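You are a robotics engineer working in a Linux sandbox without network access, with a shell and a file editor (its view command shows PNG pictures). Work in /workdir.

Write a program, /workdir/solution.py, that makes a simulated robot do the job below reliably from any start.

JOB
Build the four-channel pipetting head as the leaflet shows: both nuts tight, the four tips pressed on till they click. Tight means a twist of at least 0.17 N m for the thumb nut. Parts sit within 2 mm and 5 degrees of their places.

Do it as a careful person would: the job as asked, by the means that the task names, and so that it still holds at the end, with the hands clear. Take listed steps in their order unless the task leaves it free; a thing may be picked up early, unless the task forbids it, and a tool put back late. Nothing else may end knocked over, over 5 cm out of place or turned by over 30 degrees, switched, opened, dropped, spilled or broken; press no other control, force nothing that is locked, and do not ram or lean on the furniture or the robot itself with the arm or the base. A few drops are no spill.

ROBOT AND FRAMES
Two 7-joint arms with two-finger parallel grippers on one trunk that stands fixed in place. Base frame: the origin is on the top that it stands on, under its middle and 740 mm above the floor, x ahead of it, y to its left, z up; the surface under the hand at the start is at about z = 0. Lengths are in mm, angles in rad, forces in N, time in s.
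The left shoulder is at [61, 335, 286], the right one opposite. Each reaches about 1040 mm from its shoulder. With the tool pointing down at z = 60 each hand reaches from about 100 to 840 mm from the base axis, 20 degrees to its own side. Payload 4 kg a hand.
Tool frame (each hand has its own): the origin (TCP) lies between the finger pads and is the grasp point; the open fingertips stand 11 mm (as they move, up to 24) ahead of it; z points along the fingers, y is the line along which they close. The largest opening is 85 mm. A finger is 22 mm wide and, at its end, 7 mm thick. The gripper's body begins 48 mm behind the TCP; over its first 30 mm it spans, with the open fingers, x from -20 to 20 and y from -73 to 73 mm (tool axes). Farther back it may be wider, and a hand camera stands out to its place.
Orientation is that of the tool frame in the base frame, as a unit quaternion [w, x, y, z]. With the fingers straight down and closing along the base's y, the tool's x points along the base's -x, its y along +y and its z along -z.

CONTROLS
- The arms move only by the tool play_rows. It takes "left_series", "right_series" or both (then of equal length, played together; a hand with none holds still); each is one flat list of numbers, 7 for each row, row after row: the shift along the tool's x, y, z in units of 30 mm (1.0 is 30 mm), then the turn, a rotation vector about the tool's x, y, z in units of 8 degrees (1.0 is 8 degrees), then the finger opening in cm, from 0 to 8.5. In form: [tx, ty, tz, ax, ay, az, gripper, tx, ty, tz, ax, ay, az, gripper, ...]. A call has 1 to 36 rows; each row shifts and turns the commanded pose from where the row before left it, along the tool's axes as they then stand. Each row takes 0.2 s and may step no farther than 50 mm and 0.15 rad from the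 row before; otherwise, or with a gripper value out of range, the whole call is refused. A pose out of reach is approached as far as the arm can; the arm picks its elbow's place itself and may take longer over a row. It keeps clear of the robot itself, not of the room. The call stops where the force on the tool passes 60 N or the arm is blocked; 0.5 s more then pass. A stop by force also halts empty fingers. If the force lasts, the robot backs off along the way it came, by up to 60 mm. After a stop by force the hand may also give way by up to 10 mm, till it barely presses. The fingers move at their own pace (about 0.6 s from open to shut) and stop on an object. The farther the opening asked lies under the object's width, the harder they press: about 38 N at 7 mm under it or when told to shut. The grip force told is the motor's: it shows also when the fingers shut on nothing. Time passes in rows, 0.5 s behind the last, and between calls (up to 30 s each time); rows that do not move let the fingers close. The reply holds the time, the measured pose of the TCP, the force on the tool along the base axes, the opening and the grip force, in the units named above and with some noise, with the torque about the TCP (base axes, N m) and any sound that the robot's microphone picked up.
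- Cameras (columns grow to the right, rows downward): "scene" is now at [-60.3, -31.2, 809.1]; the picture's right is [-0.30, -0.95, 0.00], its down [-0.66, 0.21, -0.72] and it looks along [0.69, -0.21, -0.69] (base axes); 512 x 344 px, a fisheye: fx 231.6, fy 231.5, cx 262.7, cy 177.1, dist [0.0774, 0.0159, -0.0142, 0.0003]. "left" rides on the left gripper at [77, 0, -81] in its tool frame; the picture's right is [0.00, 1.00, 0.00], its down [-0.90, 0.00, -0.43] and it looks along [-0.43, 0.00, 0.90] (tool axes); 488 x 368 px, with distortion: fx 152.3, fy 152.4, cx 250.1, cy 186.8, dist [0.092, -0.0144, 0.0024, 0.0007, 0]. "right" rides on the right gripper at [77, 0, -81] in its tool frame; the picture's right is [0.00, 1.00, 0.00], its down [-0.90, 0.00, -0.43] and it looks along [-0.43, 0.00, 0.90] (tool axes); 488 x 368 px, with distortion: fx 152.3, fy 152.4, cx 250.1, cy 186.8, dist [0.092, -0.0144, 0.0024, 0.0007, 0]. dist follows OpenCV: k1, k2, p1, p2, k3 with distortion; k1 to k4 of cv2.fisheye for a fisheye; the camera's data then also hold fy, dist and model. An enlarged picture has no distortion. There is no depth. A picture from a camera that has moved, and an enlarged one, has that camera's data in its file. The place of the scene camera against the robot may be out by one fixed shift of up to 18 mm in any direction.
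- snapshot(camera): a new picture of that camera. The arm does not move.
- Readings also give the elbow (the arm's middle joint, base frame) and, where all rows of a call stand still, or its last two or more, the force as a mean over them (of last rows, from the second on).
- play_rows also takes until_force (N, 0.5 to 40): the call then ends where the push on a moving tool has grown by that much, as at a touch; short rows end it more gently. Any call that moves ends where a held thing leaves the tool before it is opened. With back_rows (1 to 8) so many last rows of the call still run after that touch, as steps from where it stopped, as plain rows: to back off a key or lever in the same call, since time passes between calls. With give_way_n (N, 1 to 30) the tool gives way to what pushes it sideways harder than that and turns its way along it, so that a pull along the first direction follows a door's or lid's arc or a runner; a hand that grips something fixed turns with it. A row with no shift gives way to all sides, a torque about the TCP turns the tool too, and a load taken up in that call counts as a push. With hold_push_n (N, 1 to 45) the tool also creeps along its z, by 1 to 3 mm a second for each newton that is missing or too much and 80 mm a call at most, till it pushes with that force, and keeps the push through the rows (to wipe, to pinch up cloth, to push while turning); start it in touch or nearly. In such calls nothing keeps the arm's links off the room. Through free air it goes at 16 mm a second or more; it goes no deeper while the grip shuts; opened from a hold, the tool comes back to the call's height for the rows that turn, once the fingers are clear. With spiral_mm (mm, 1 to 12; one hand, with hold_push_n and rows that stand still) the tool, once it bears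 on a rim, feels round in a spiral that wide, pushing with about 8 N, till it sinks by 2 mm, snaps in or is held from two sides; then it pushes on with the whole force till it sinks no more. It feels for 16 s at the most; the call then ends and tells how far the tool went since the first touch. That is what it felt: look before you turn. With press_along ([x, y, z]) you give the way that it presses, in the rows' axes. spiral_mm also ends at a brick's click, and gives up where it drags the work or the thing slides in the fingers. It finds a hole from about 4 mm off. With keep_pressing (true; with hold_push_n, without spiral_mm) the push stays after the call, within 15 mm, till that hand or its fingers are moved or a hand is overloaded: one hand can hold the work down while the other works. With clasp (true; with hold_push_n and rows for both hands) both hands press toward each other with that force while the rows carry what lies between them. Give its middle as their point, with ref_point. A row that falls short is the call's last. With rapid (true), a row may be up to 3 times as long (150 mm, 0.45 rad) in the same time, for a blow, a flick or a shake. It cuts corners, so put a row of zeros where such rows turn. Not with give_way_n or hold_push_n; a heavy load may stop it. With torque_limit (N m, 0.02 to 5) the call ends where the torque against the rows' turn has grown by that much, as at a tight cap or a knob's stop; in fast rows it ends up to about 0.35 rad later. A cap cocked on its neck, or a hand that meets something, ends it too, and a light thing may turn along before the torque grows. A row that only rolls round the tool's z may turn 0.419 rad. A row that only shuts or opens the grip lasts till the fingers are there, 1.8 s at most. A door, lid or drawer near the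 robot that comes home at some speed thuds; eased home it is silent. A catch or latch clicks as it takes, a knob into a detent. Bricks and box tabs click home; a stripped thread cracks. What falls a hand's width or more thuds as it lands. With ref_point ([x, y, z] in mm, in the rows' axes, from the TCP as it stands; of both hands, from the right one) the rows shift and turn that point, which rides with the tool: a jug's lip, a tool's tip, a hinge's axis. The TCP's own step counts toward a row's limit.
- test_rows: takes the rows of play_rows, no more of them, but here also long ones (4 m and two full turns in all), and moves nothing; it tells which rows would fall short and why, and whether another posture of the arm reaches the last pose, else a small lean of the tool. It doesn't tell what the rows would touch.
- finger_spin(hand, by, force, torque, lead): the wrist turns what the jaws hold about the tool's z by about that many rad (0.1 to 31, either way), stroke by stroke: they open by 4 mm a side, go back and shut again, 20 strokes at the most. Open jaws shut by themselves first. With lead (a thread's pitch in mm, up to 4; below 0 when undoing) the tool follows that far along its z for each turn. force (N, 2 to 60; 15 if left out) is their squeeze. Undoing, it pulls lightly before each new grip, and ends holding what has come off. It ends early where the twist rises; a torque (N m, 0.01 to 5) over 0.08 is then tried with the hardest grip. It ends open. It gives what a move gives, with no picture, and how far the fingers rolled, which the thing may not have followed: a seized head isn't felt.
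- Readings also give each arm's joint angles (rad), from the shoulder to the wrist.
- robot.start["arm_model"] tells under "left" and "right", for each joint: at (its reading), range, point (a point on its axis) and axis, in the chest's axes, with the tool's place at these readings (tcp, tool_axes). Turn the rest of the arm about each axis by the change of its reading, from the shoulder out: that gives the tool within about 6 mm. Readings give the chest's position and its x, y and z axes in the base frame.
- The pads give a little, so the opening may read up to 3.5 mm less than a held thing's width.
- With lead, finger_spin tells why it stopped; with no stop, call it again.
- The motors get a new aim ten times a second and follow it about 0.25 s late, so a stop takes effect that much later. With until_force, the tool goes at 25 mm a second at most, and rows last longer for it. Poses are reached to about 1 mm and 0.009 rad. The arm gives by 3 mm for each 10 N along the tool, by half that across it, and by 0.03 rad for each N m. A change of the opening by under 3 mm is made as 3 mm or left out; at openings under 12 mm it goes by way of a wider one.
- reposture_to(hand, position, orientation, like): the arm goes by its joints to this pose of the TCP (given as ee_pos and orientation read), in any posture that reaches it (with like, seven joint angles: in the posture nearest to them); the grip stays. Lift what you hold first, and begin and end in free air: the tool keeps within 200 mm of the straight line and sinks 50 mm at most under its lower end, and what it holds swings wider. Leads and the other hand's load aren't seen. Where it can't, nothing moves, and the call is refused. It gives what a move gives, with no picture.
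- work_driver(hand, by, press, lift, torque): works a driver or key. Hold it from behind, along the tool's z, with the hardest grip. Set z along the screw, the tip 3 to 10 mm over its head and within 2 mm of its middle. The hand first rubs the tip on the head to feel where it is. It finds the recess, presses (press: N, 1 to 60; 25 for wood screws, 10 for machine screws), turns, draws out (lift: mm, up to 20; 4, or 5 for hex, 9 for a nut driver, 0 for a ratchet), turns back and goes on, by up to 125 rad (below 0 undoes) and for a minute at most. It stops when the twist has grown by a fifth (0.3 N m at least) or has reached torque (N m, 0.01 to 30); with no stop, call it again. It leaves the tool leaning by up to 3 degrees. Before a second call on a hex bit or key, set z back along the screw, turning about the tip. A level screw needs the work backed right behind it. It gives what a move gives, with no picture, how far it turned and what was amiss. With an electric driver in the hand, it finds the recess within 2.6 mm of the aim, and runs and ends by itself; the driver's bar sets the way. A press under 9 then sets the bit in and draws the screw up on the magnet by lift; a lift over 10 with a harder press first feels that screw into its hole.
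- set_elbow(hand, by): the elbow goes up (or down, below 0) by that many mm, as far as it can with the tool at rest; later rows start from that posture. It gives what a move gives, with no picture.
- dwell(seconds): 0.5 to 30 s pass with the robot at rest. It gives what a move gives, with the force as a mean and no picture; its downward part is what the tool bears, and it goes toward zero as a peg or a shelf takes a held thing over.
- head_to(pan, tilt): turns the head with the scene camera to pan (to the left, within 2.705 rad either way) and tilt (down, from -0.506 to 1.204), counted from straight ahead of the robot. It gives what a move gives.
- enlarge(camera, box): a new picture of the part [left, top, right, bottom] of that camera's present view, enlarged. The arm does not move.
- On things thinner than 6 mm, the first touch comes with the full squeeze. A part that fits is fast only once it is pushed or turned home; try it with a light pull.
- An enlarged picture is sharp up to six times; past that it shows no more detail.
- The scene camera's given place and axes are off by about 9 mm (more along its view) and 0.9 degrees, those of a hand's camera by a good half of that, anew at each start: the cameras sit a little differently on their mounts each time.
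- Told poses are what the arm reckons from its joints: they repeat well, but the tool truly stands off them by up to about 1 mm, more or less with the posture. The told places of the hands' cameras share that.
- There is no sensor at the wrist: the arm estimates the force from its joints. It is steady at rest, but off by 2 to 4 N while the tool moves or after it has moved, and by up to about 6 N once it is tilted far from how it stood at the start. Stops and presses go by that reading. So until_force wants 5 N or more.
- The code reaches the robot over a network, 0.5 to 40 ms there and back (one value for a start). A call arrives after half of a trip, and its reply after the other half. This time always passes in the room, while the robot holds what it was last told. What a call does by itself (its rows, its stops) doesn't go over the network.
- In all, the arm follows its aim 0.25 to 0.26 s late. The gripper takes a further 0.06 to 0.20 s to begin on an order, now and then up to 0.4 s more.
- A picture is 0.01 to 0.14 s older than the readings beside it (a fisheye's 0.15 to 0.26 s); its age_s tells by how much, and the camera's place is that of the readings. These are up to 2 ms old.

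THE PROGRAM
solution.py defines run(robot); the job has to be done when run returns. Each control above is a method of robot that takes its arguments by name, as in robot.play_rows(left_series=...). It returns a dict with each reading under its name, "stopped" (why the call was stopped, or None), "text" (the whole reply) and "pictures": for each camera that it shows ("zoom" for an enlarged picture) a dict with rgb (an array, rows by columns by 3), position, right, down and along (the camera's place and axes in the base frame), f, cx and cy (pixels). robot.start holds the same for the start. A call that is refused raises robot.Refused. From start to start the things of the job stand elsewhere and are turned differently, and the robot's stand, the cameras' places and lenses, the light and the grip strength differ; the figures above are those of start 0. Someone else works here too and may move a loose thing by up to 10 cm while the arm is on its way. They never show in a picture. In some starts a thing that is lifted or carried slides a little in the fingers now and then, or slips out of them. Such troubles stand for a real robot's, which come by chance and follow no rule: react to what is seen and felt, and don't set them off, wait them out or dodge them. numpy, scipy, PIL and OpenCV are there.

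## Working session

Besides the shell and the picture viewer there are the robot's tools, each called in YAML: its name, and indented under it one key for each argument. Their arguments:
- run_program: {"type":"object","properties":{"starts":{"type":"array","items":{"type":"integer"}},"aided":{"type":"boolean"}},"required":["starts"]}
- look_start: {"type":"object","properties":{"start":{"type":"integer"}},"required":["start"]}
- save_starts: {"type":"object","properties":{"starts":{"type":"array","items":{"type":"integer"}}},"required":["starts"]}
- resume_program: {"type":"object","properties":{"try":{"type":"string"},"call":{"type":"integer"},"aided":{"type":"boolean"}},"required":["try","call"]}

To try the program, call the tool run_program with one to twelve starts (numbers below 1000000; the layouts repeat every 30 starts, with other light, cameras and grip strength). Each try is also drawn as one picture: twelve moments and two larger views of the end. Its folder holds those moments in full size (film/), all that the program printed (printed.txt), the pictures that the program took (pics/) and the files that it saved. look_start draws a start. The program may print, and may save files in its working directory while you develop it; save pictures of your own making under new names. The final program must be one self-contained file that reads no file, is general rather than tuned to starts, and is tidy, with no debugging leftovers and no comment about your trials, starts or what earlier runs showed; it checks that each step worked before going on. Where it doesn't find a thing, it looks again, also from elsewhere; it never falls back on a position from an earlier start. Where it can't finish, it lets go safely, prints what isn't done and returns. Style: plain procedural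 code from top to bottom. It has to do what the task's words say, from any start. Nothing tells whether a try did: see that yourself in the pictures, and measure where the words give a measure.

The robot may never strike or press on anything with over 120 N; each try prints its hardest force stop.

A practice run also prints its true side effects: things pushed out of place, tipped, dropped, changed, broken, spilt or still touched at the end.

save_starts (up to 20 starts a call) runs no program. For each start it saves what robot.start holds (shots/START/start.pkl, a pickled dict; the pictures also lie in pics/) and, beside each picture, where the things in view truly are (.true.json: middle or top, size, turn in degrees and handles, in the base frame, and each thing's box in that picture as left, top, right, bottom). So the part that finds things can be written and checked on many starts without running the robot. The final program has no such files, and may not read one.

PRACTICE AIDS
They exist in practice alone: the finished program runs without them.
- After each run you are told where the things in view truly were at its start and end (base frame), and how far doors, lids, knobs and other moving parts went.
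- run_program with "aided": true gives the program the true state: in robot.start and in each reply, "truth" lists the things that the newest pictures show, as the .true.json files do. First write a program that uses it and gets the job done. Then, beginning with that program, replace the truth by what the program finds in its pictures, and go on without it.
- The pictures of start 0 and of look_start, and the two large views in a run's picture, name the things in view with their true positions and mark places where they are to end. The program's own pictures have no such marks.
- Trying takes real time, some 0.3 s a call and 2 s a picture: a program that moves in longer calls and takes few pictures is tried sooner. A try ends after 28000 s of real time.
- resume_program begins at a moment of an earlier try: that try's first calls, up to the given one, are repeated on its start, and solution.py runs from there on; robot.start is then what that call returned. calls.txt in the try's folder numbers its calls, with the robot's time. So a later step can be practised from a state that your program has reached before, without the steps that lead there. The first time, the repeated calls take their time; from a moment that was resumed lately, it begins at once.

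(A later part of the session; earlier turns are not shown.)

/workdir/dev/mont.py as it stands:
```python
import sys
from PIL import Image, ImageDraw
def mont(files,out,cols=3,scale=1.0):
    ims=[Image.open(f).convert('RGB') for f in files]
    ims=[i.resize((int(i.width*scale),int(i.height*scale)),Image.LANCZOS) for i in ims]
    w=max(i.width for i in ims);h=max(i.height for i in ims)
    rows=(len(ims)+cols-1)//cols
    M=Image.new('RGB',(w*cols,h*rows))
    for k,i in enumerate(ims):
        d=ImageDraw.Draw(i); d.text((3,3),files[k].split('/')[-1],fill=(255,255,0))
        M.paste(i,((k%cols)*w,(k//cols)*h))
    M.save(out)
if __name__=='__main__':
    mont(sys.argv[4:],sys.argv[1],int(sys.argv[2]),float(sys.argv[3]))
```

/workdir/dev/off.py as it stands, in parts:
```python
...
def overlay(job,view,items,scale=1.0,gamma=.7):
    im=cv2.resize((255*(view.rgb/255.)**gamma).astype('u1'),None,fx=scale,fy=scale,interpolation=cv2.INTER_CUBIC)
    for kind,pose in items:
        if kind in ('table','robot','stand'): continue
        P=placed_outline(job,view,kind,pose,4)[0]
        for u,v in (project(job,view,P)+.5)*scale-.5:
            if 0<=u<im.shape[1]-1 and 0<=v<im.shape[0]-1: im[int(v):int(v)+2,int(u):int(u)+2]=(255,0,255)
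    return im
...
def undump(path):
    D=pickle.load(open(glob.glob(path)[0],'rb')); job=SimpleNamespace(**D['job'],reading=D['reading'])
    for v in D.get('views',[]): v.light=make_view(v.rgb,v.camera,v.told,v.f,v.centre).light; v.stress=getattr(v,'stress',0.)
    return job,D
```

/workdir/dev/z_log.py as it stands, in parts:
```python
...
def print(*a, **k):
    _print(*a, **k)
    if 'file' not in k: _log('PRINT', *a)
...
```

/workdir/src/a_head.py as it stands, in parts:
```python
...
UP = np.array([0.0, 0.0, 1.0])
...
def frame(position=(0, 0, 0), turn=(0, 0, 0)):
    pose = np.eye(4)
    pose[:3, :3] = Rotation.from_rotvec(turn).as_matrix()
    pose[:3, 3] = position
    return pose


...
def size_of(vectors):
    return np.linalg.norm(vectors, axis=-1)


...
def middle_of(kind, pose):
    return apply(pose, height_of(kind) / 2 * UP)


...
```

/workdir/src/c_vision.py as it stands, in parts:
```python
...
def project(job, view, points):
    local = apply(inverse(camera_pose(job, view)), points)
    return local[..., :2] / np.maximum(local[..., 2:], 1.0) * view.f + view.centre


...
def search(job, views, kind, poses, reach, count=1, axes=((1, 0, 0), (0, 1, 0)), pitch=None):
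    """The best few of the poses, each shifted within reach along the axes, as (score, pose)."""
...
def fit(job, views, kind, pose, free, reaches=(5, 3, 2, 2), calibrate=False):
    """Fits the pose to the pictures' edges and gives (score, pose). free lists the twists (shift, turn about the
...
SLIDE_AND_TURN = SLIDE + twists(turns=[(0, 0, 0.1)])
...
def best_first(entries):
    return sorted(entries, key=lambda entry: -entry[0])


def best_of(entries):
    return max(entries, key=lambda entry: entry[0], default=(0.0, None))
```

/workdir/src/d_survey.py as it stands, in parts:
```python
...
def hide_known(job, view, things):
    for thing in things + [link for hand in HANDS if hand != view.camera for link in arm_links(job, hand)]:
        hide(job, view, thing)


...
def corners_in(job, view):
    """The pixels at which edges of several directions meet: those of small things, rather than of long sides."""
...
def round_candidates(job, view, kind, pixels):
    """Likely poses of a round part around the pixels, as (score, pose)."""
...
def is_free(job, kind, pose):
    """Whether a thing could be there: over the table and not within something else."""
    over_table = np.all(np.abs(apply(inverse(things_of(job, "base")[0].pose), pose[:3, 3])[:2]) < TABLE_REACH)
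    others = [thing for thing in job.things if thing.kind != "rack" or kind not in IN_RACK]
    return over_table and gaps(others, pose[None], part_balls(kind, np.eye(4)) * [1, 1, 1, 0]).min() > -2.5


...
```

```bash
cd /workdir && python3 dev/mont.py /tmp/m1.jpg 2 0.8 runs/028_start39/dbg/020_loc.jpg runs/028_start46/dbg/030_loc.jpg; for s in 45 47 44; do echo "== $s"; grep -v -E "reposture|feel|held|seat|calib| plan .* None" runs/028_start$s/log.txt | awk '/DROP/{f=1} f' | cut -c1-180 | head -42; done
```

```text
== 45
 244.4 c164 DROP piston [345.32 257.85  29.8 ]
 247.3 c166 PRINT Trying again: simulated slip.
 255.4 c170 update left gone [] missing [] 014_upd.jpg
 255.4 c170     new piston [503.25 294.37  13.  ] tilt 1.57 TRUE d=[159.96  -9.48 -33.  ] tilt 15
 255.4 c170   plan piston [503.25 294.37  13.  ] ('left', np.float64(5.1), False) 2s
 255.4 c170   plan piston [503.25 294.37  13.  ] ('left', np.float64(3.8), False) 1s
 255.4 c170   plan guide [453.61 232.7   14.  ] ('left', np.float64(1.3), False) 0s
 289.7 c177 locate guide left 0.72 [453.38 232.9   14.  ] tilt 0.00 moved [-0.22  0.2   0.  ] TRUE d=[ 0.38 -0.1   0.  ] tilt 0 015_loc.jpg
 289.7 c177   plan guide [453.38 232.9   14.  ] ('left', np.float64(0.9), False) 0s
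 289.7 c178 grasp guide left hold [ 0.   0.  24.2] lean -0.00 tilt 0.00 roll 1.64 strain 0.27
 300.5 c186 DROP guide [455.57  54.35  50.5 ]
 303.5 c188 PRINT Trying again: simulated slip.
 307.8 c192 update left gone [] missing [] 016_upd.jpg
 307.8 c192     new guide [456.25  53.29  14.  ] tilt 0.00 TRUE d=[ 0.25 -0.71  3.  ] tilt 7
 307.8 c192   plan piston [503.25 294.37  13.  ] ('left', np.float64(3.8), False) 1s
 307.8 c192   plan piston [503.25 294.37  13.  ] ('left', np.float64(3.8), False) 1s
 307.8 c192   plan ring [406.74 363.57   0.  ] ('left', np.float64(2.0), False) 1s
 343.7 c199 locate ring left 0.70 [405.02 360.34   0.  ] tilt 0.00 moved [-1.72 -3.23  0.  ] TRUE d=[ 0.02 -0.66 -0.5 ] tilt 0 017_loc.jpg
 343.7 c199   plan ring [405.02 360.34   0.  ] ('left', np.float64(1.6), False) 2s
 343.7 c200 grasp ring left hold [ 0.   0.  25.5] lean -0.00 tilt 0.00 roll 0.70 strain 0.74
 364.5 c214 set_down ring [ 480.3  -120.23    0.  ] 0.00
 364.5 c214   plan piston [503.25 294.37  13.  ] ('left', np.float64(3.8), False) 1s
 364.5 c214   plan piston [503.25 294.37  13.  ] ('left', np.float64(3.8), False) 2s
 364.5 c214   plan ring [314.1 319.9   0. ] ('right', np.float64(3.0), False) 7s
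 410.7 c224 locate ring right 0.84 [315.99 322.5    0.  ] tilt 0.00 moved [1.89 2.61 0.  ] TRUE d=[-0.01 -0.5  -0.5 ] tilt 0 020_loc.jpg
 410.7 c224   plan ring [315.99 322.5    0.  ] ('right', np.float64(2.5), False) 9s
 410.7 c225 grasp ring right hold [-5.11  0.   26.56] lean -0.25 tilt 0.25 roll 0.25 strain 0.05
 434.3 c239 set_down ring [ 430.11 -144.75    0.  ] 0.00
 434.3 c239   plan piston [503.25 294.37  13.  ] ('right', np.float64(3.7), False) 2s
 434.3 c239   plan piston [503.25 294.37  13.  ] ('right', np.float64(3.7), False) 3s
 434.3 c239   plan guide [456.25  53.29  14.  ] ('left', np.float64(0.6), False) 1s
 479.5 c249 locate guide left 0.67 [455.76  54.62  11.66] tilt 0.13 moved [-0.54  0.79 -2.38] TRUE d=[-0.29  0.09  0.62] tilt 7 023_loc.jpg
 479.5 c249   plan guide [455.76  54.62  11.66] ('left', np.float64(0.5), False) 1s
 479.5 c250 grasp guide left hold [ 0.   0.  24.2] lean 0.00 tilt 0.13 roll 1.76 strain 0.06
 497.2 c264 set_down guide [455.71  53.9    0.06] 0.00
 497.2 c264   plan piston [503.25 294.37  13.  ] ('left', np.float64(3.8), False) 2s
 497.2 c264   plan piston [503.25 294.37  13.  ] ('left', np.float64(3.8), False) 2s
 497.2 c264   plan guide [455.71  53.9    0.06] ('left', np.float64(1.2), False) 0s
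 530.8 c271 locate guide left 0.67 [455.63  52.43  11.29] tilt 0.13 moved [-0.11 -1.99 11.19] TRUE d=[-0.4  -1.08  0.25] tilt 7 026_loc.jpg
 530.8 c271   plan guide [455.63  52.43  11.29] ('left', np.float64(0.5), False) 1s
 530.8 c272 grasp guide left hold [-0.   0.  24.2] lean -0.00 tilt 0.13 roll 1.78 strain 0.08
 548.6 c286 set_down guide [456.88  53.62   0.05] 0.00
== 47
 282.6 c166 DROP piston [178.91  44.36 108.9 ]
 285.4 c168 PRINT Trying again: simulated slip.
 291.4 c172 update right gone [] missing [] 018_upd.jpg
 291.4 c172     new piston [182.72  48.67  19.  ] tilt 1.57 TRUE d=[-1.38  1.02  1.  ] tilt 93
 291.4 c173     set_elbow right 299.5 [ 0.94  0.86 -0.27  1.02 -0.02  1.85 -0.18] [236.0, 80.1, 223.6]
 304.4 c180 locate piston right 0.60 [146.96  70.81   4.  ] tilt 0.00 moved [-0.83 -0.04  0.  ] TRUE d=[-0.04 -0.19 -0.5 ] tilt 0 019_loc.jpg
 304.4 c181 grasp piston right hold [ 0.   0.  82.2] lean -0.00 tilt 0.00 roll -0.48 strain 0.00
 314.1 c189 DROP piston [163.55  50.47 169.6 ]
 314.1 c190     play_rows stopped: None heard: thud
 316.9 c191 PRINT Trying again: simulated slip.
 323.6 c195 update right gone [('piston', array([182.72,  48.67,  19.  ]))] missing ['piston'] 020_upd.jpg
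 323.6 c195     new piston [202.22 209.95   7.  ] tilt 1.57 TRUE d=[-1.98 -0.54  1.  ] tilt 93
 338.1 c213 update scene gone [] missing [] 021_upd.jpg
 338.1 c213     new piston [97.44  4.8  19.  ] tilt 1.57 TRUE d=[-73.77  -4.57 -27.  ] tilt 0
 373.2 c221 locate piston right 0.58 [114.68  97.94   4.  ] tilt 0.00 moved [-0.    0.27  0.  ] TRUE d=[-0.32 -0.06 -0.5 ] tilt 0 022_loc.jpg
 373.2 c222 grasp piston right hold [ 0.   0.  82.2] lean -0.00 tilt 0.00 roll -1.35 strain 0.00
 399.8 c243 locate piston right 0.64 [211.6   17.23   4.  ] tilt 0.00 moved [0.82 0.15 0.  ] TRUE d=[-0.4   0.23 -0.5 ] tilt 0 025_loc.jpg
 399.8 c244 grasp piston right hold [ 0.   0.  82.2] lean -0.00 tilt 0.00 roll -1.46 strain 0.00
 420.2 c258   plan piston [202.22 209.95   7.  ] ('left', np.float64(4.9), False) 3s
 420.2 c258   plan piston [98.26  5.22 19.  ] ('left', np.float64(5.2), False) 6s
 438.9 c270 locate piston left 0.33 [203.05 210.95   7.2 ] tilt 1.58 moved [ 1.38  1.02 -0.32] TRUE d=[-0.59  0.47  0.68] tilt 93 028_loc.jpg
 438.9 c270 PRINT Trying again: the piston is not where it was.
 444.8 c273 update left gone [] missing ['piston'] 029_upd.jpg
 453.4 c291 update scene gone [] missing [] 030_upd.jpg
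 453.4 c291     new piston [202.09 207.23   7.  ] tilt 1.57 TRUE d=[-121.64  308.79  -55.  ] tilt 0
 453.4 c291   plan piston [98.26  5.22 19.  ] ('left', np.float64(5.2), False) 5s
 453.4 c291   plan piston [202.09 207.23   7.  ] ('left', np.float64(4.9), False) 3s
 482.7 c298 locate piston left 0.34 [202.66 210.04   7.09] tilt 1.58 moved [ 1.24  2.86 -0.14] TRUE d=[ 0.61 -0.35  0.86] tilt 93 031_loc.jpg
 482.7 c298   plan piston [202.66 210.04   7.09] ('left', np.float64(4.5), False) 3s
 482.7 c299 grasp piston left hold [-53.25   0.    55.04] lean -1.05 tilt 0.53 roll -0.15 strain 0.00
 507.0 c314 set_down piston [ 548.41 -470.95    0.04] 0.01
 522.8 c324 locate piston right 0.51 [ 547.   -471.04    0.  ] tilt 0.00 moved [-1.26 -0.25 -0.04] TRUE d=[ 0.   -0.04 -0.5 ] tilt 0 034_loc.jpg
 522.8 c325 grasp piston right hold [ 0.   0.  82.2] lean -0.00 tilt 0.00 roll 0.29 strain 0.00
 544.6 c339   plan piston [98.26  5.22 19.  ] ('left', np.float64(5.2), False) 5s
 559.7 c349 locate piston left 0.16 [110.49  15.43  19.  ] tilt 1.55 moved [12.37  9.36  0.82] TRUE d=[-4.57  7.21  1.82] tilt 93 037_loc.jpg
 559.7 c349 PRINT Trying again: the piston is not where it was.
 565.5 c352 update left gone [] missing ['piston'] 038_upd.jpg
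 574.5 c370 update scene gone [] missing [] 039_upd.jpg
 574.5 c370     new piston [ 603.23 -124.      7.  ] tilt 1.57 TRUE d=[304.88 -11.94 -55.  ] tilt 0
 613.7 c374 update right gone [] missing ['piston'] 040_upd.jpg
 624.4 c392 update scene gone [] missing [] 041_upd.jpg
 624.4 c392     new piston [96.55  4.49 19.  ] tilt 1.57 TRUE d=[-188.66  155.13  -43.  ] tilt 0
== 44
 162.9 c94 DROP piston [280.65 187.94  24.3 ]
 165.8 c96 PRINT Trying again: simulated slip.
 175.8 c101 update right gone [] missing [] 005_upd.jpg
 175.8 c101     new piston [279.13 187.22   4.  ] tilt 0.00 TRUE d=[ 0.13  0.22 -0.5 ] tilt 0
 179.0 c106     set_elbow right 181.1 [ 0.89  0.52 -0.23  1.54  0.13  1.1   1.5 ] [304.1, 85.2, 202.2]
 183.2 c109 locate piston right 0.60 [300.04 150.25   4.  ] tilt 0.00 moved [0.57 0.19 0.  ] TRUE d=[ 0.04  0.25 -0.5 ] tilt 0 006_loc.jpg
 183.2 c110 grasp piston right hold [ 0.   0.  82.2] lean -0.00 tilt 0.00 roll 1.54 strain 0.00
 190.6 c115 DROP piston [300.4  150.87  27.6 ]
 193.4 c117 PRINT Trying again: simulated slip.
 201.3 c121 update right gone [] missing [] 007_upd.jpg
 201.3 c121     new piston [299.29 149.51   4.  ] tilt 0.00 TRUE d=[-0.71 -0.49 -0.5 ] tilt 0
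 206.4 c128 locate piston right 0.68 [259.72 224.25   4.  ] tilt 0.00 moved [-1.15 -0.31  0.  ] TRUE d=[-0.28  0.25 -0.5 ] tilt 0 008_loc.jpg
 206.4 c129 grasp piston right hold [ 0.   0.  82.2] lean -0.00 tilt 0.00 roll -1.72 strain 0.02
 234.0 c150 locate piston right 0.64 [239.98 261.2    4.  ] tilt 0.00 moved [ 0.41 -0.02  0.  ] TRUE d=[-0.02  0.2  -0.5 ] tilt 0 011_loc.jpg
 234.0 c151 grasp piston right hold [ 0.   0.  82.2] lean -0.00 tilt 0.00 roll -1.77 strain 0.08
 263.3 c172 locate piston right 0.59 [279.5  186.79   4.  ] tilt 0.00 moved [ 0.37 -0.42 -0.  ] TRUE d=[ 0.5  -0.21 -0.5 ] tilt 0 014_loc.jpg
 263.3 c173 grasp piston right hold [ 0.   0.  82.2] lean -0.00 tilt 0.00 roll 0.49 strain 0.00
 290.7 c194 locate piston right 0.63 [300.21 150.12   4.  ] tilt 0.00 moved [0.92 0.61 0.  ] TRUE d=[ 0.21  0.12 -0.5 ] tilt 0 017_loc.jpg
 290.7 c195 grasp piston right hold [ 0.   0.  82.2] lean -0.00 tilt 0.00 roll 0.56 strain 0.00
 318.6 c216 locate guide right 0.81 [428.58 135.24  14.  ] tilt 0.00 moved [ 1.24 -0.56  0.  ] TRUE d=[-0.42 -0.76  0.  ] tilt 0 020_loc.jpg
 318.6 c217 grasp guide right hold [ 0.   0.  22.4] lean -0.00 tilt 0.00 roll 0.85 strain 0.00
 349.1 c238 locate ring right 0.80 [ 440.21 -175.65    0.  ] tilt 0.00 moved [ 2.39 -0.54  0.  ] TRUE d=[ 0.21 -0.65 -0.5 ] tilt 0 023_loc.jpg
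 349.1 c239 grasp ring right hold [ 0.   0.  25.5] lean -0.00 tilt 0.00 roll 1.19 strain 0.33
 375.6 c256   plan ring [209.88 -50.75   0.  ] ('left', np.float64(2.1), True) 3s
 395.9 c267 locate ring left 0.64 [210.03 -50.54   0.  ] tilt 0.00 moved [0.15 0.21 0.  ] TRUE d=[ 0.03  0.46 -0.5 ] tilt 0 027_loc.jpg
 395.9 c268 grasp ring left hold [ 0.   0.  25.5] lean -0.00 tilt 0.00 roll -1.55 strain 0.34
 407.1 c276 DROP ring [273.97 -78.13 148.7 ]
 408.6 c278     play_rows stopped: None heard: thud, thud
 409.9 c278 PRINT Trying again: simulated slip.
 414.8 c282 update left gone [] missing ['ring'] 028_upd.jpg
 421.8 c300 update scene gone [] missing ['ring'] 029_upd.jpg
 430.6 c303 update left gone [('cylinder', array([360.33,   7.96,  -0.  ]))] missing ['ring', 'cylinder'] 030_upd.jpg
 436.2 c306 update left gone [] missing ['ring', 'cylinder'] 031_upd.jpg
 452.8 c315 update right gone [] missing ['ring', 'cylinder'] 032_upd.jpg
 461.5 c318 update right gone [] missing ['ring', 'cylinder'] 033_upd.jpg
 467.5 c321 update right gone [] missing ['ring'] 034_upd.jpg
 467.5 c321     new cylinder [ 190.85 -141.93   -0.  ] tilt 0.00 TRUE d=[15.85 61.07 -0.35] tilt 0
 472.9 c324 update right gone [] missing ['ring'] 035_upd.jpg
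 478.8 c327 update right gone [] missing ['ring'] 036_upd.jpg
 483.0 c330 update right gone [] missing ['ring'] 037_upd.jpg
 488.5 c333 update right gone [] missing ['ring'] 038_upd.jpg
 488.5 c334     set_elbow right 490.7 [ 0.92  0.48 -0.32  1.55  0.16  1.14  1.43] [261.3, 91.8, 219.1]
```

View /workdir/runs/028_start41/dbg/015_upd.jpg

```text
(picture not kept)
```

```bash
cd /workdir && cat > dev/e16.py <<'EOF'
exec(open('dev/off.py').read())
job,D=undump('runs/028_start41/dbg/015_upd.pkl'); view=D['views'][0]
hide_known(job,view,job.things)
ims=[]
for mid,yaw in (((155,267,6),9),((119,34,6),-62)):
  best=[]
  for y in np.arange(0,6.28,0.1):
    pose=frame(mid,(0,0,y))@frame(turn=(0,np.pi/2+0.05,0))@frame(-41.5*UP)
    best.append(search(job,[view],'piston',[pose],8)[0])
  s,p=best_of(best); s2,p=fit(job,[view],'piston',p,SLIDE_AND_TURN); print(s,s2,middle_of('piston',p),p[:3,2])
  u,v=project(job,view,middle_of('piston',p)).astype(int)
  im=overlay(job,view,[('piston',p)],4.0,1.0); ims.append(im[4*(v-80):4*(v+80),4*(u-80):4*(u+80)])
  px=corners_in(job,view); d=size_of(px-[u,v]); print('corners near',[(i,px[i]) for i in np.flatnonzero(d<70)])
  print([(round(s,2),middle_of('piston',q),q[:3,2]) for s,q in round_candidates(job,view,'piston',px[d<70])])
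cv2.imwrite('/tmp/a.jpg',np.hstack(ims)[...,::-1])
t=time.time(); c=best_first(round_candidates(job,view,'piston',corners_in(job,view))); print(time.time()-t)
for s,q in c[:14]: print('%.2f'%s,middle_of('piston',q),q[:3,2],is_free(job,'piston',q))
EOF
python3 dev/e16.py
```

```text
0.5546920359574337 0.5031778292098776 [152.6  262.13   6.  ] [-0.98 -0.17 -0.05]
corners near [(np.int64(5), array([605, 929])), (np.int64(6), array([595, 819]))]
[(np.float64(0.41), array([152.5 , 260.59,   7.  ]), array([-1.  , -0.05,  0.  ])), (np.float64(0.45), array([152.76, 261.9 ,   7.  ]), array([-0.98, -0.18,  0.  ]))]
0.5998840218399017 0.6157170708194396 [117.13  31.9    6.  ] [-0.74  0.67 -0.05]
corners near [(np.int64(8), array([865, 961])), (np.int64(45), array([940, 880])), (np.int64(90), array([907, 883]))]
[(np.float64(0.54), array([116.81,  31.95,   7.  ]), array([-0.75,  0.67,  0.  ])), (np.float64(0.55), array([117.55,  32.77,   7.  ]), array([-0.77,  0.64,  0.  ])), (np.float64(0.54), array([116.78,  31.99,   7.  ]), array([-0.75,  0.67,  0.  ]))]
19.57142949104309
0.69 [490.51  76.28   7.  ] [-0.  1.  0.] False
0.62 [488.12  76.2    7.  ] [-0.02  1.    0.  ] False
0.59 [ 493.14 -150.19    7.  ] [ 0. -1.  0.] True
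0.57 [ 492.38 -149.59    7.  ] [-0.05 -1.    0.  ] True
0.56 [253.79 -42.04  37.  ] [ 0.02 -1.    0.  ] True
0.56 [253.75 -42.21  37.  ] [ 0.02 -1.    0.  ] True
0.56 [653.54 601.62   7.  ] [-1.   -0.01  0.  ] False
0.55 [653.51 601.62   7.  ] [-1.   -0.01  0.  ] False
0.55 [117.55  32.77   7.  ] [-0.77  0.64  0.  ] True
0.55 [253.59 -43.26  37.  ] [0. 1. 0.] True
0.55 [253.59 -42.82  37.  ] [0. 1. 0.] True
0.55 [651.13 601.6    7.  ] [-1.   -0.01  0.  ] False
0.54 [116.81  31.95   7.  ] [-0.75  0.67  0.  ] True
0.54 [116.78  31.99   7.  ] [-0.75  0.67  0.  ] True
```

View /tmp/a.jpg

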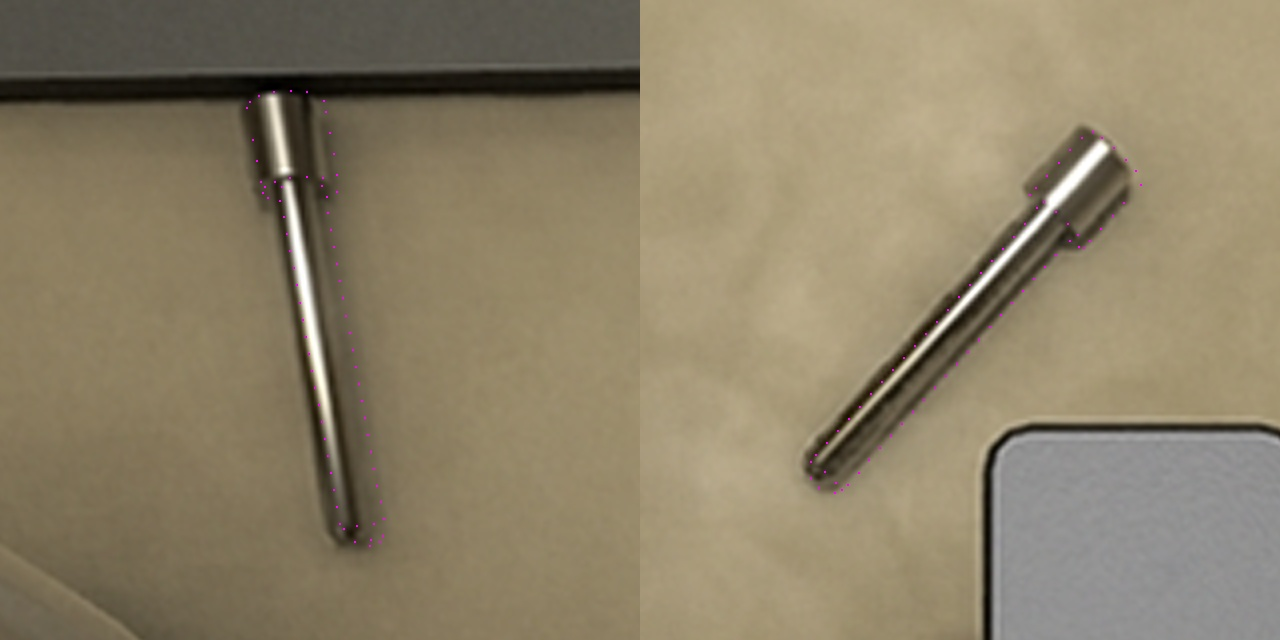

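View /tmp/m1.jpg

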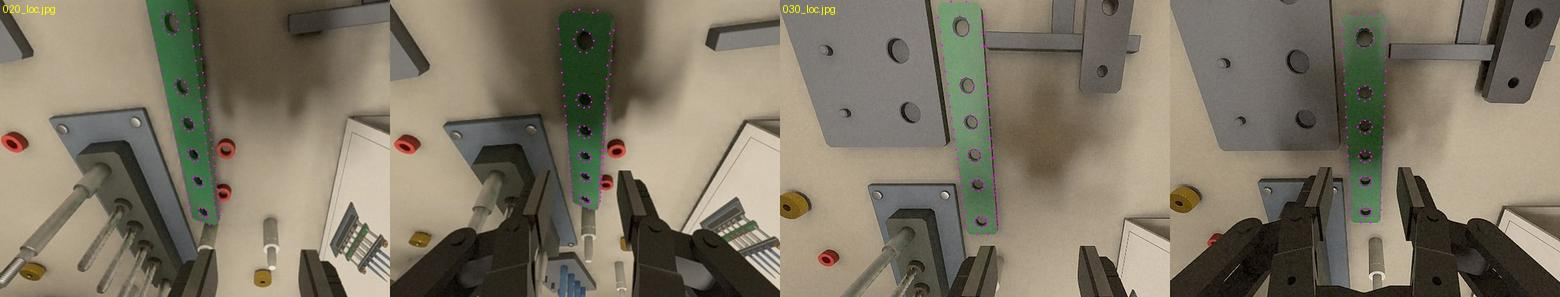

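```bash
cd /workdir && python3 dev/mont.py /tmp/m1.jpg 2 1.0 runs/028_start47/dbg/028_loc.jpg runs/028_start47/dbg/031_loc.jpg runs/028_start47/dbg/037_loc.jpg runs/028_start45/dbg/014_upd.jpg runs/028_start44/dbg/030_upd.jpg runs/028_start44/dbg/034_upd.jpg;  grep -v -E "reposture|feel|held|seat|calib" runs/028_start49/log.txt | grep -A7 DROP | cut -c1-180; grep -E "finger_spin|tip 0|leaning|tightened" runs/028_start49/log.txt | cut -c1-200; grep -h "left the tool" runs/028*/log.txt | cut -c1-100
```

```text
 168.8 c98 DROP piston [279.08  73.07 169.7 ]
 168.8 c99     play_rows stopped: None heard: thud
 171.9 c100 PRINT Trying again: simulated slip.
 176.8 c104 update right gone [] missing [] 005_upd.jpg
 176.8 c104     new piston [280.32  58.62  30.  ] tilt 0.00 TRUE d=[ 0.32 -0.38 -0.5 ] tilt 0
 188.4 c111 locate piston right 0.64 [259.99 327.08   4.  ] tilt 0.00 moved [-0.55  0.11 -0.  ] TRUE d=[-0.01  0.08 -0.5 ] tilt 0 006_loc.jpg
 188.4 c112 grasp piston right hold [-16.33  -0.    80.15] lean -0.25 tilt 0.25 roll 0.62 strain 0.04
 215.9 c133 locate piston right 0.64 [273.54 243.95   4.  ] tilt 0.00 moved [ 0.19 -0.33 -0.  ] TRUE d=[ 0.54 -0.05 -0.5 ] tilt 0 009_loc.jpg
--
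 225.3 c142 DROP piston [274.2  244.15 170.4 ]
 225.3 c143     play_rows stopped: None heard: thud
 228.1 c144 PRINT Trying again: simulated slip.
 234.1 c148 update right gone [] missing [] 010_upd.jpg
 234.1 c148     new piston [275.   226.24  12.  ] tilt 0.00 TRUE d=[ 1.   -0.76 -0.5 ] tilt 0
 245.4 c155 locate piston right 0.55 [280.55 202.79   4.  ] tilt 0.00 moved [-1.36  0.35 -0.  ] TRUE d=[ 0.55 -0.21 -0.5 ] tilt 0 011_loc.jpg
 245.4 c156 grasp piston right hold [ 0.   0.  82.2] lean -0.00 tilt 0.00 roll 0.56 strain 0.00
 284.6 c182 locate piston left 0.56 [280.03  60.33  30.  ] tilt 0.00 moved [-0.29  1.71  0.  ] TRUE d=[ 0.03  0.33 -0.5 ] tilt 0 014_loc.jpg
--
 397.1 c263 DROP ring [405.38 128.5  135.5 ]
 397.1 c264     play_rows stopped: None heard: thud
 400.1 c265 PRINT Trying again: simulated slip.
 406.6 c269 update left gone [] missing [] 024_upd.jpg
 406.6 c269     new ring [402.15 124.16   0.  ] tilt 0.00 TRUE d=[ 0.15  0.16 -0.5 ] tilt 0
 425.7 c281 locate ring right 0.68 [328.79 266.77   0.  ] tilt 0.00 moved [0.52 1.42 0.  ] TRUE d=[-0.21 -0.23 -0.5 ] tilt 0 025_loc.jpg
 425.7 c282 grasp ring right hold [ 0.   0.  25.5] lean -0.00 tilt 0.00 roll -0.95 strain 0.36
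 448.4 c296   plan ring [219.98  64.02   0.  ] ('right', np.float64(2.8), True) 4s
--
 668.8 c457 DROP cylinder [ 186.01 -251.29  170.9 ]
 668.8 c458     play_rows stopped: None heard: thud
 671.8 c459 PRINT Trying again: simulated slip.
 677.3 c463 update left gone [] missing [] 047_upd.jpg
 677.3 c463     new cylinder [ 193.19 -227.51   -0.  ] tilt 0.00 TRUE d=[ 0.19 -0.51 -0.35] tilt 0
 682.2 c468     set_elbow left 684.0 [ 1.07  0.66 -0.33  1.45  0.23  1.06  1.5 ] [216.7, -167.2, 157.9]
 686.8 c471 locate cylinder left 0.65 [ 192.88 -227.08    0.  ] tilt 0.00 moved [-0.31  0.43  0.  ] TRUE d=[-0.12 -0.08 -0.35] tilt 0 048_loc.jpg
 686.8 c472 grasp cylinder left hold [ 0.   0.  42.2] lean -0.00 tilt 0.00 roll -1.61 strain 0.00
--
 726.6 c502 DROP clamp [440.07 244.26 164.2 ]
 726.6 c503     play_rows stopped: None heard: thud
 729.5 c504 PRINT Trying again: simulated slip.
 733.3 c508 update left gone [] missing [] 052_upd.jpg
 733.3 c508     new clamp [442.99 244.84  14.  ] tilt 0.00 TRUE d=[ 0.99 -0.16  0.  ] tilt 0
 738.1 c515 locate clamp left 0.66 [442.5  244.52  14.  ] tilt 0.00 moved [-0.49 -0.31  0.  ] TRUE d=[ 0.5  -0.48  0.  ] tilt 0 053_loc.jpg
 738.1 c516 grasp clamp left hold [ 0.   0.  22.4] lean -0.00 tilt 0.00 roll -1.32 strain 0.36
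 766.5 c537 locate nut left 0.68 [350.6  -53.78   0.  ] tilt 0.00 moved [-2.07 -0.01  0.  ]  056_loc.jpg
--
1225.6 c617 DROP tip [ 311.51 -263.58   25.7 ]
1228.8 c619 PRINT Trying again: simulated slip.
1239.5 c629   SLID [ 0.15  0.   19.86] 0.000
1246.3 c634 set_down tip [406.06 -94.87   0.01] 0.00
1252.0 c641 locate tip left 0.57 [ 320.36 -222.62   12.  ] tilt 0.00 moved [ 0.93 -0.01  0.  ] TRUE d=[-0.64  0.38  0.  ] tilt 0 066_loc.jpg
1252.0 c642 grasp tip left hold [ 0.   0.  37.7] lean -0.00 tilt 0.00 roll -0.66 strain 0.00
1271.2 c655     play_rows stopped: stopped in row 10 (left hand): the force on the tool changed by as much as was asked; the commanded pose now lies on the row's line, as far along
1285.8 c665 locate tip left 0.51 [ 301.84 -304.46   12.  ] tilt 0.00 moved [-0.91 -0.38  0.  ] TRUE d=[-104.16 -210.46   12.  ] tilt 0 069_loc.jpg
--
1384.1 c727 DROP tip [358.4 -72.1 169.9]
1384.1 c728     play_rows stopped: None heard: thud
1387.2 c729 PRINT Trying again: simulated slip.
1392.5 c733 update left gone [] missing ['tip'] 076_upd.jpg
1399.2 c751 update scene gone [] missing ['tip'] 077_upd.jpg
1410.0 c756 update right gone [] missing ['tip'] 078_upd.jpg
1416.1 c759 update right gone [] missing [] 079_upd.jpg
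1416.1 c759     new tip [351.12 -66.83   0.  ] tilt 0.00 TRUE d=[ 0.12 -0.83  0.  ] tilt 0
 796.7 c557     finger_spin left 859.7 [ 0.15  0.41 -0.9   2.08  0.44  0.85  1.52] [279.7, 82.7, 158.4] fingers rolled: 16.005 strokes: 6
 866.4 c559     finger_spin left 928.9 [-0.02  0.61 -1.26  2.08  0.72  1.    1.82] [279.4, 82.7, 156.1] fingers rolled: 16.005 strokes: 6
 936.2 c561     finger_spin stopped: the twist at the wrist rose to the torque asked for
 936.2 c561     finger_spin left 965.4 [ 0.18  0.41 -0.87  2.08  0.44  0.84  0.8 ] [279.7, 83.3, 155.9] fingers rolled: 5.847 strokes: 4
 970.9 c563     finger_spin left 977.2 [ 0.52  0.3  -0.42  2.09  0.2   0.78 -0.45] [279.9, 82.6, 155.8] fingers rolled: 0.593 strokes: 1
 984.0 c567 tightened [279.35  82.78 127.57] 
1021.0 c594     finger_spin left 1082.9 [ 0.49  0.69 -0.94  1.69  0.63  1.07  1.76] [279.9, -73.0, 160.3] fingers rolled: 16.005 strokes: 6
1090.0 c596     finger_spin left 1151.6 [ 0.46  0.72 -0.99  1.7   0.67  1.07  2.1 ] [279.9, -72.9, 158.2] fingers rolled: 16.005 strokes: 6
1159.3 c598     finger_spin stopped: the twist at the wrist rose to the torque asked for
1159.3 c598     finger_spin left 1189.8 [ 0.63  0.59 -0.66  1.7   0.43  0.97  1.04] [279.7, -72.6, 158.4] fingers rolled: 5.934 strokes: 4
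1196.0 c600     finger_spin left 1202.3 [ 0.92  0.51 -0.21  1.71  0.12  0.91 -0.43] [279.7, -72.8, 158.3] fingers rolled: 0.593 strokes: 1
1209.0 c604 tightened [280.36 -73.21 128.86] 
1246.3 c634 seat tip 0.64 [-0.43  0.64  0.11] TRUE d=[ 0.02 -0.8   0.01] tilt 0 065_seat.jpg real 2269
1277.6 c658 seat tip 0.66 [0.81 0.04 0.07] TRUE d=[-0.41  1.28 -0.  ] tilt 1 068_seat.jpg real 2344
1311.7 c682 seat tip 0.62 [ 0.2   0.38 -0.01] TRUE d=[ -0.23 -25.72  -0.  ] tilt 1 071_seat.jpg real 2434
1353.2 c708 seat tip 0.50 [ 0.48 -0.37  0.08] TRUE d=[  0.17 -52.84  -0.  ] tilt 1 074_seat.jpg real 2525
1455.2 c783 seat tip 0.69 [-0.03  0.4   0.07] TRUE d=[ 0.21 -0.84 -0.  ] tilt 0 082_seat.jpg real 2731
1465.7 c789   tip 0.67 [ 0.27 -0.81 -0.04] tilt 0.9 TRUE d=[ 0.35 -0.65 -0.04] tilt 1
1465.7 c789   tip 0.63 [-0.07  0.01 -0.05] tilt 0.1 TRUE d=[  0.06 -26.84  -0.05] tilt 1
1465.7 c789   tip 0.61 [ 0.5  -0.12 -0.1 ] tilt 0.1 TRUE d=[ 0.67 26.04 -0.1 ] tilt 0
1465.7 c789   tip 0.65 [-0.06  0.54  0.22] tilt 0.2 TRUE d=[ 0.15 -0.3   0.22] tilt 0
1465.7 c789 leaning 0 right 083_tips.jpg
 406.8 c263     play_rows stopped: stopped in row 13 (left hand): the held thing left the tool; the 
 409.8 c263   MOVEFAIL left at [271.5  -8.2 167.3] goal [331.75 -26.48 181.3 ] [0.12 0.05 0.29] [ 0.
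 409.8 c263 PRINT Trying again: the left hand did not get to [332. -26. 181.] (stopped in row 13 (le
1327.4 c603     play_rows stopped: stopped in row 5 (left hand): the held thing left the tool; the c
1329.0 c603   MOVEFAIL left at [ 332.7 -252.4  187.7] goal [330.81  -4.69 192.9 ] [ 0.   -0.   -0.28
1329.0 c603 PRINT Trying again: the left hand did not get to [331.  -5. 193.] (stopped in row 5 (lef
```

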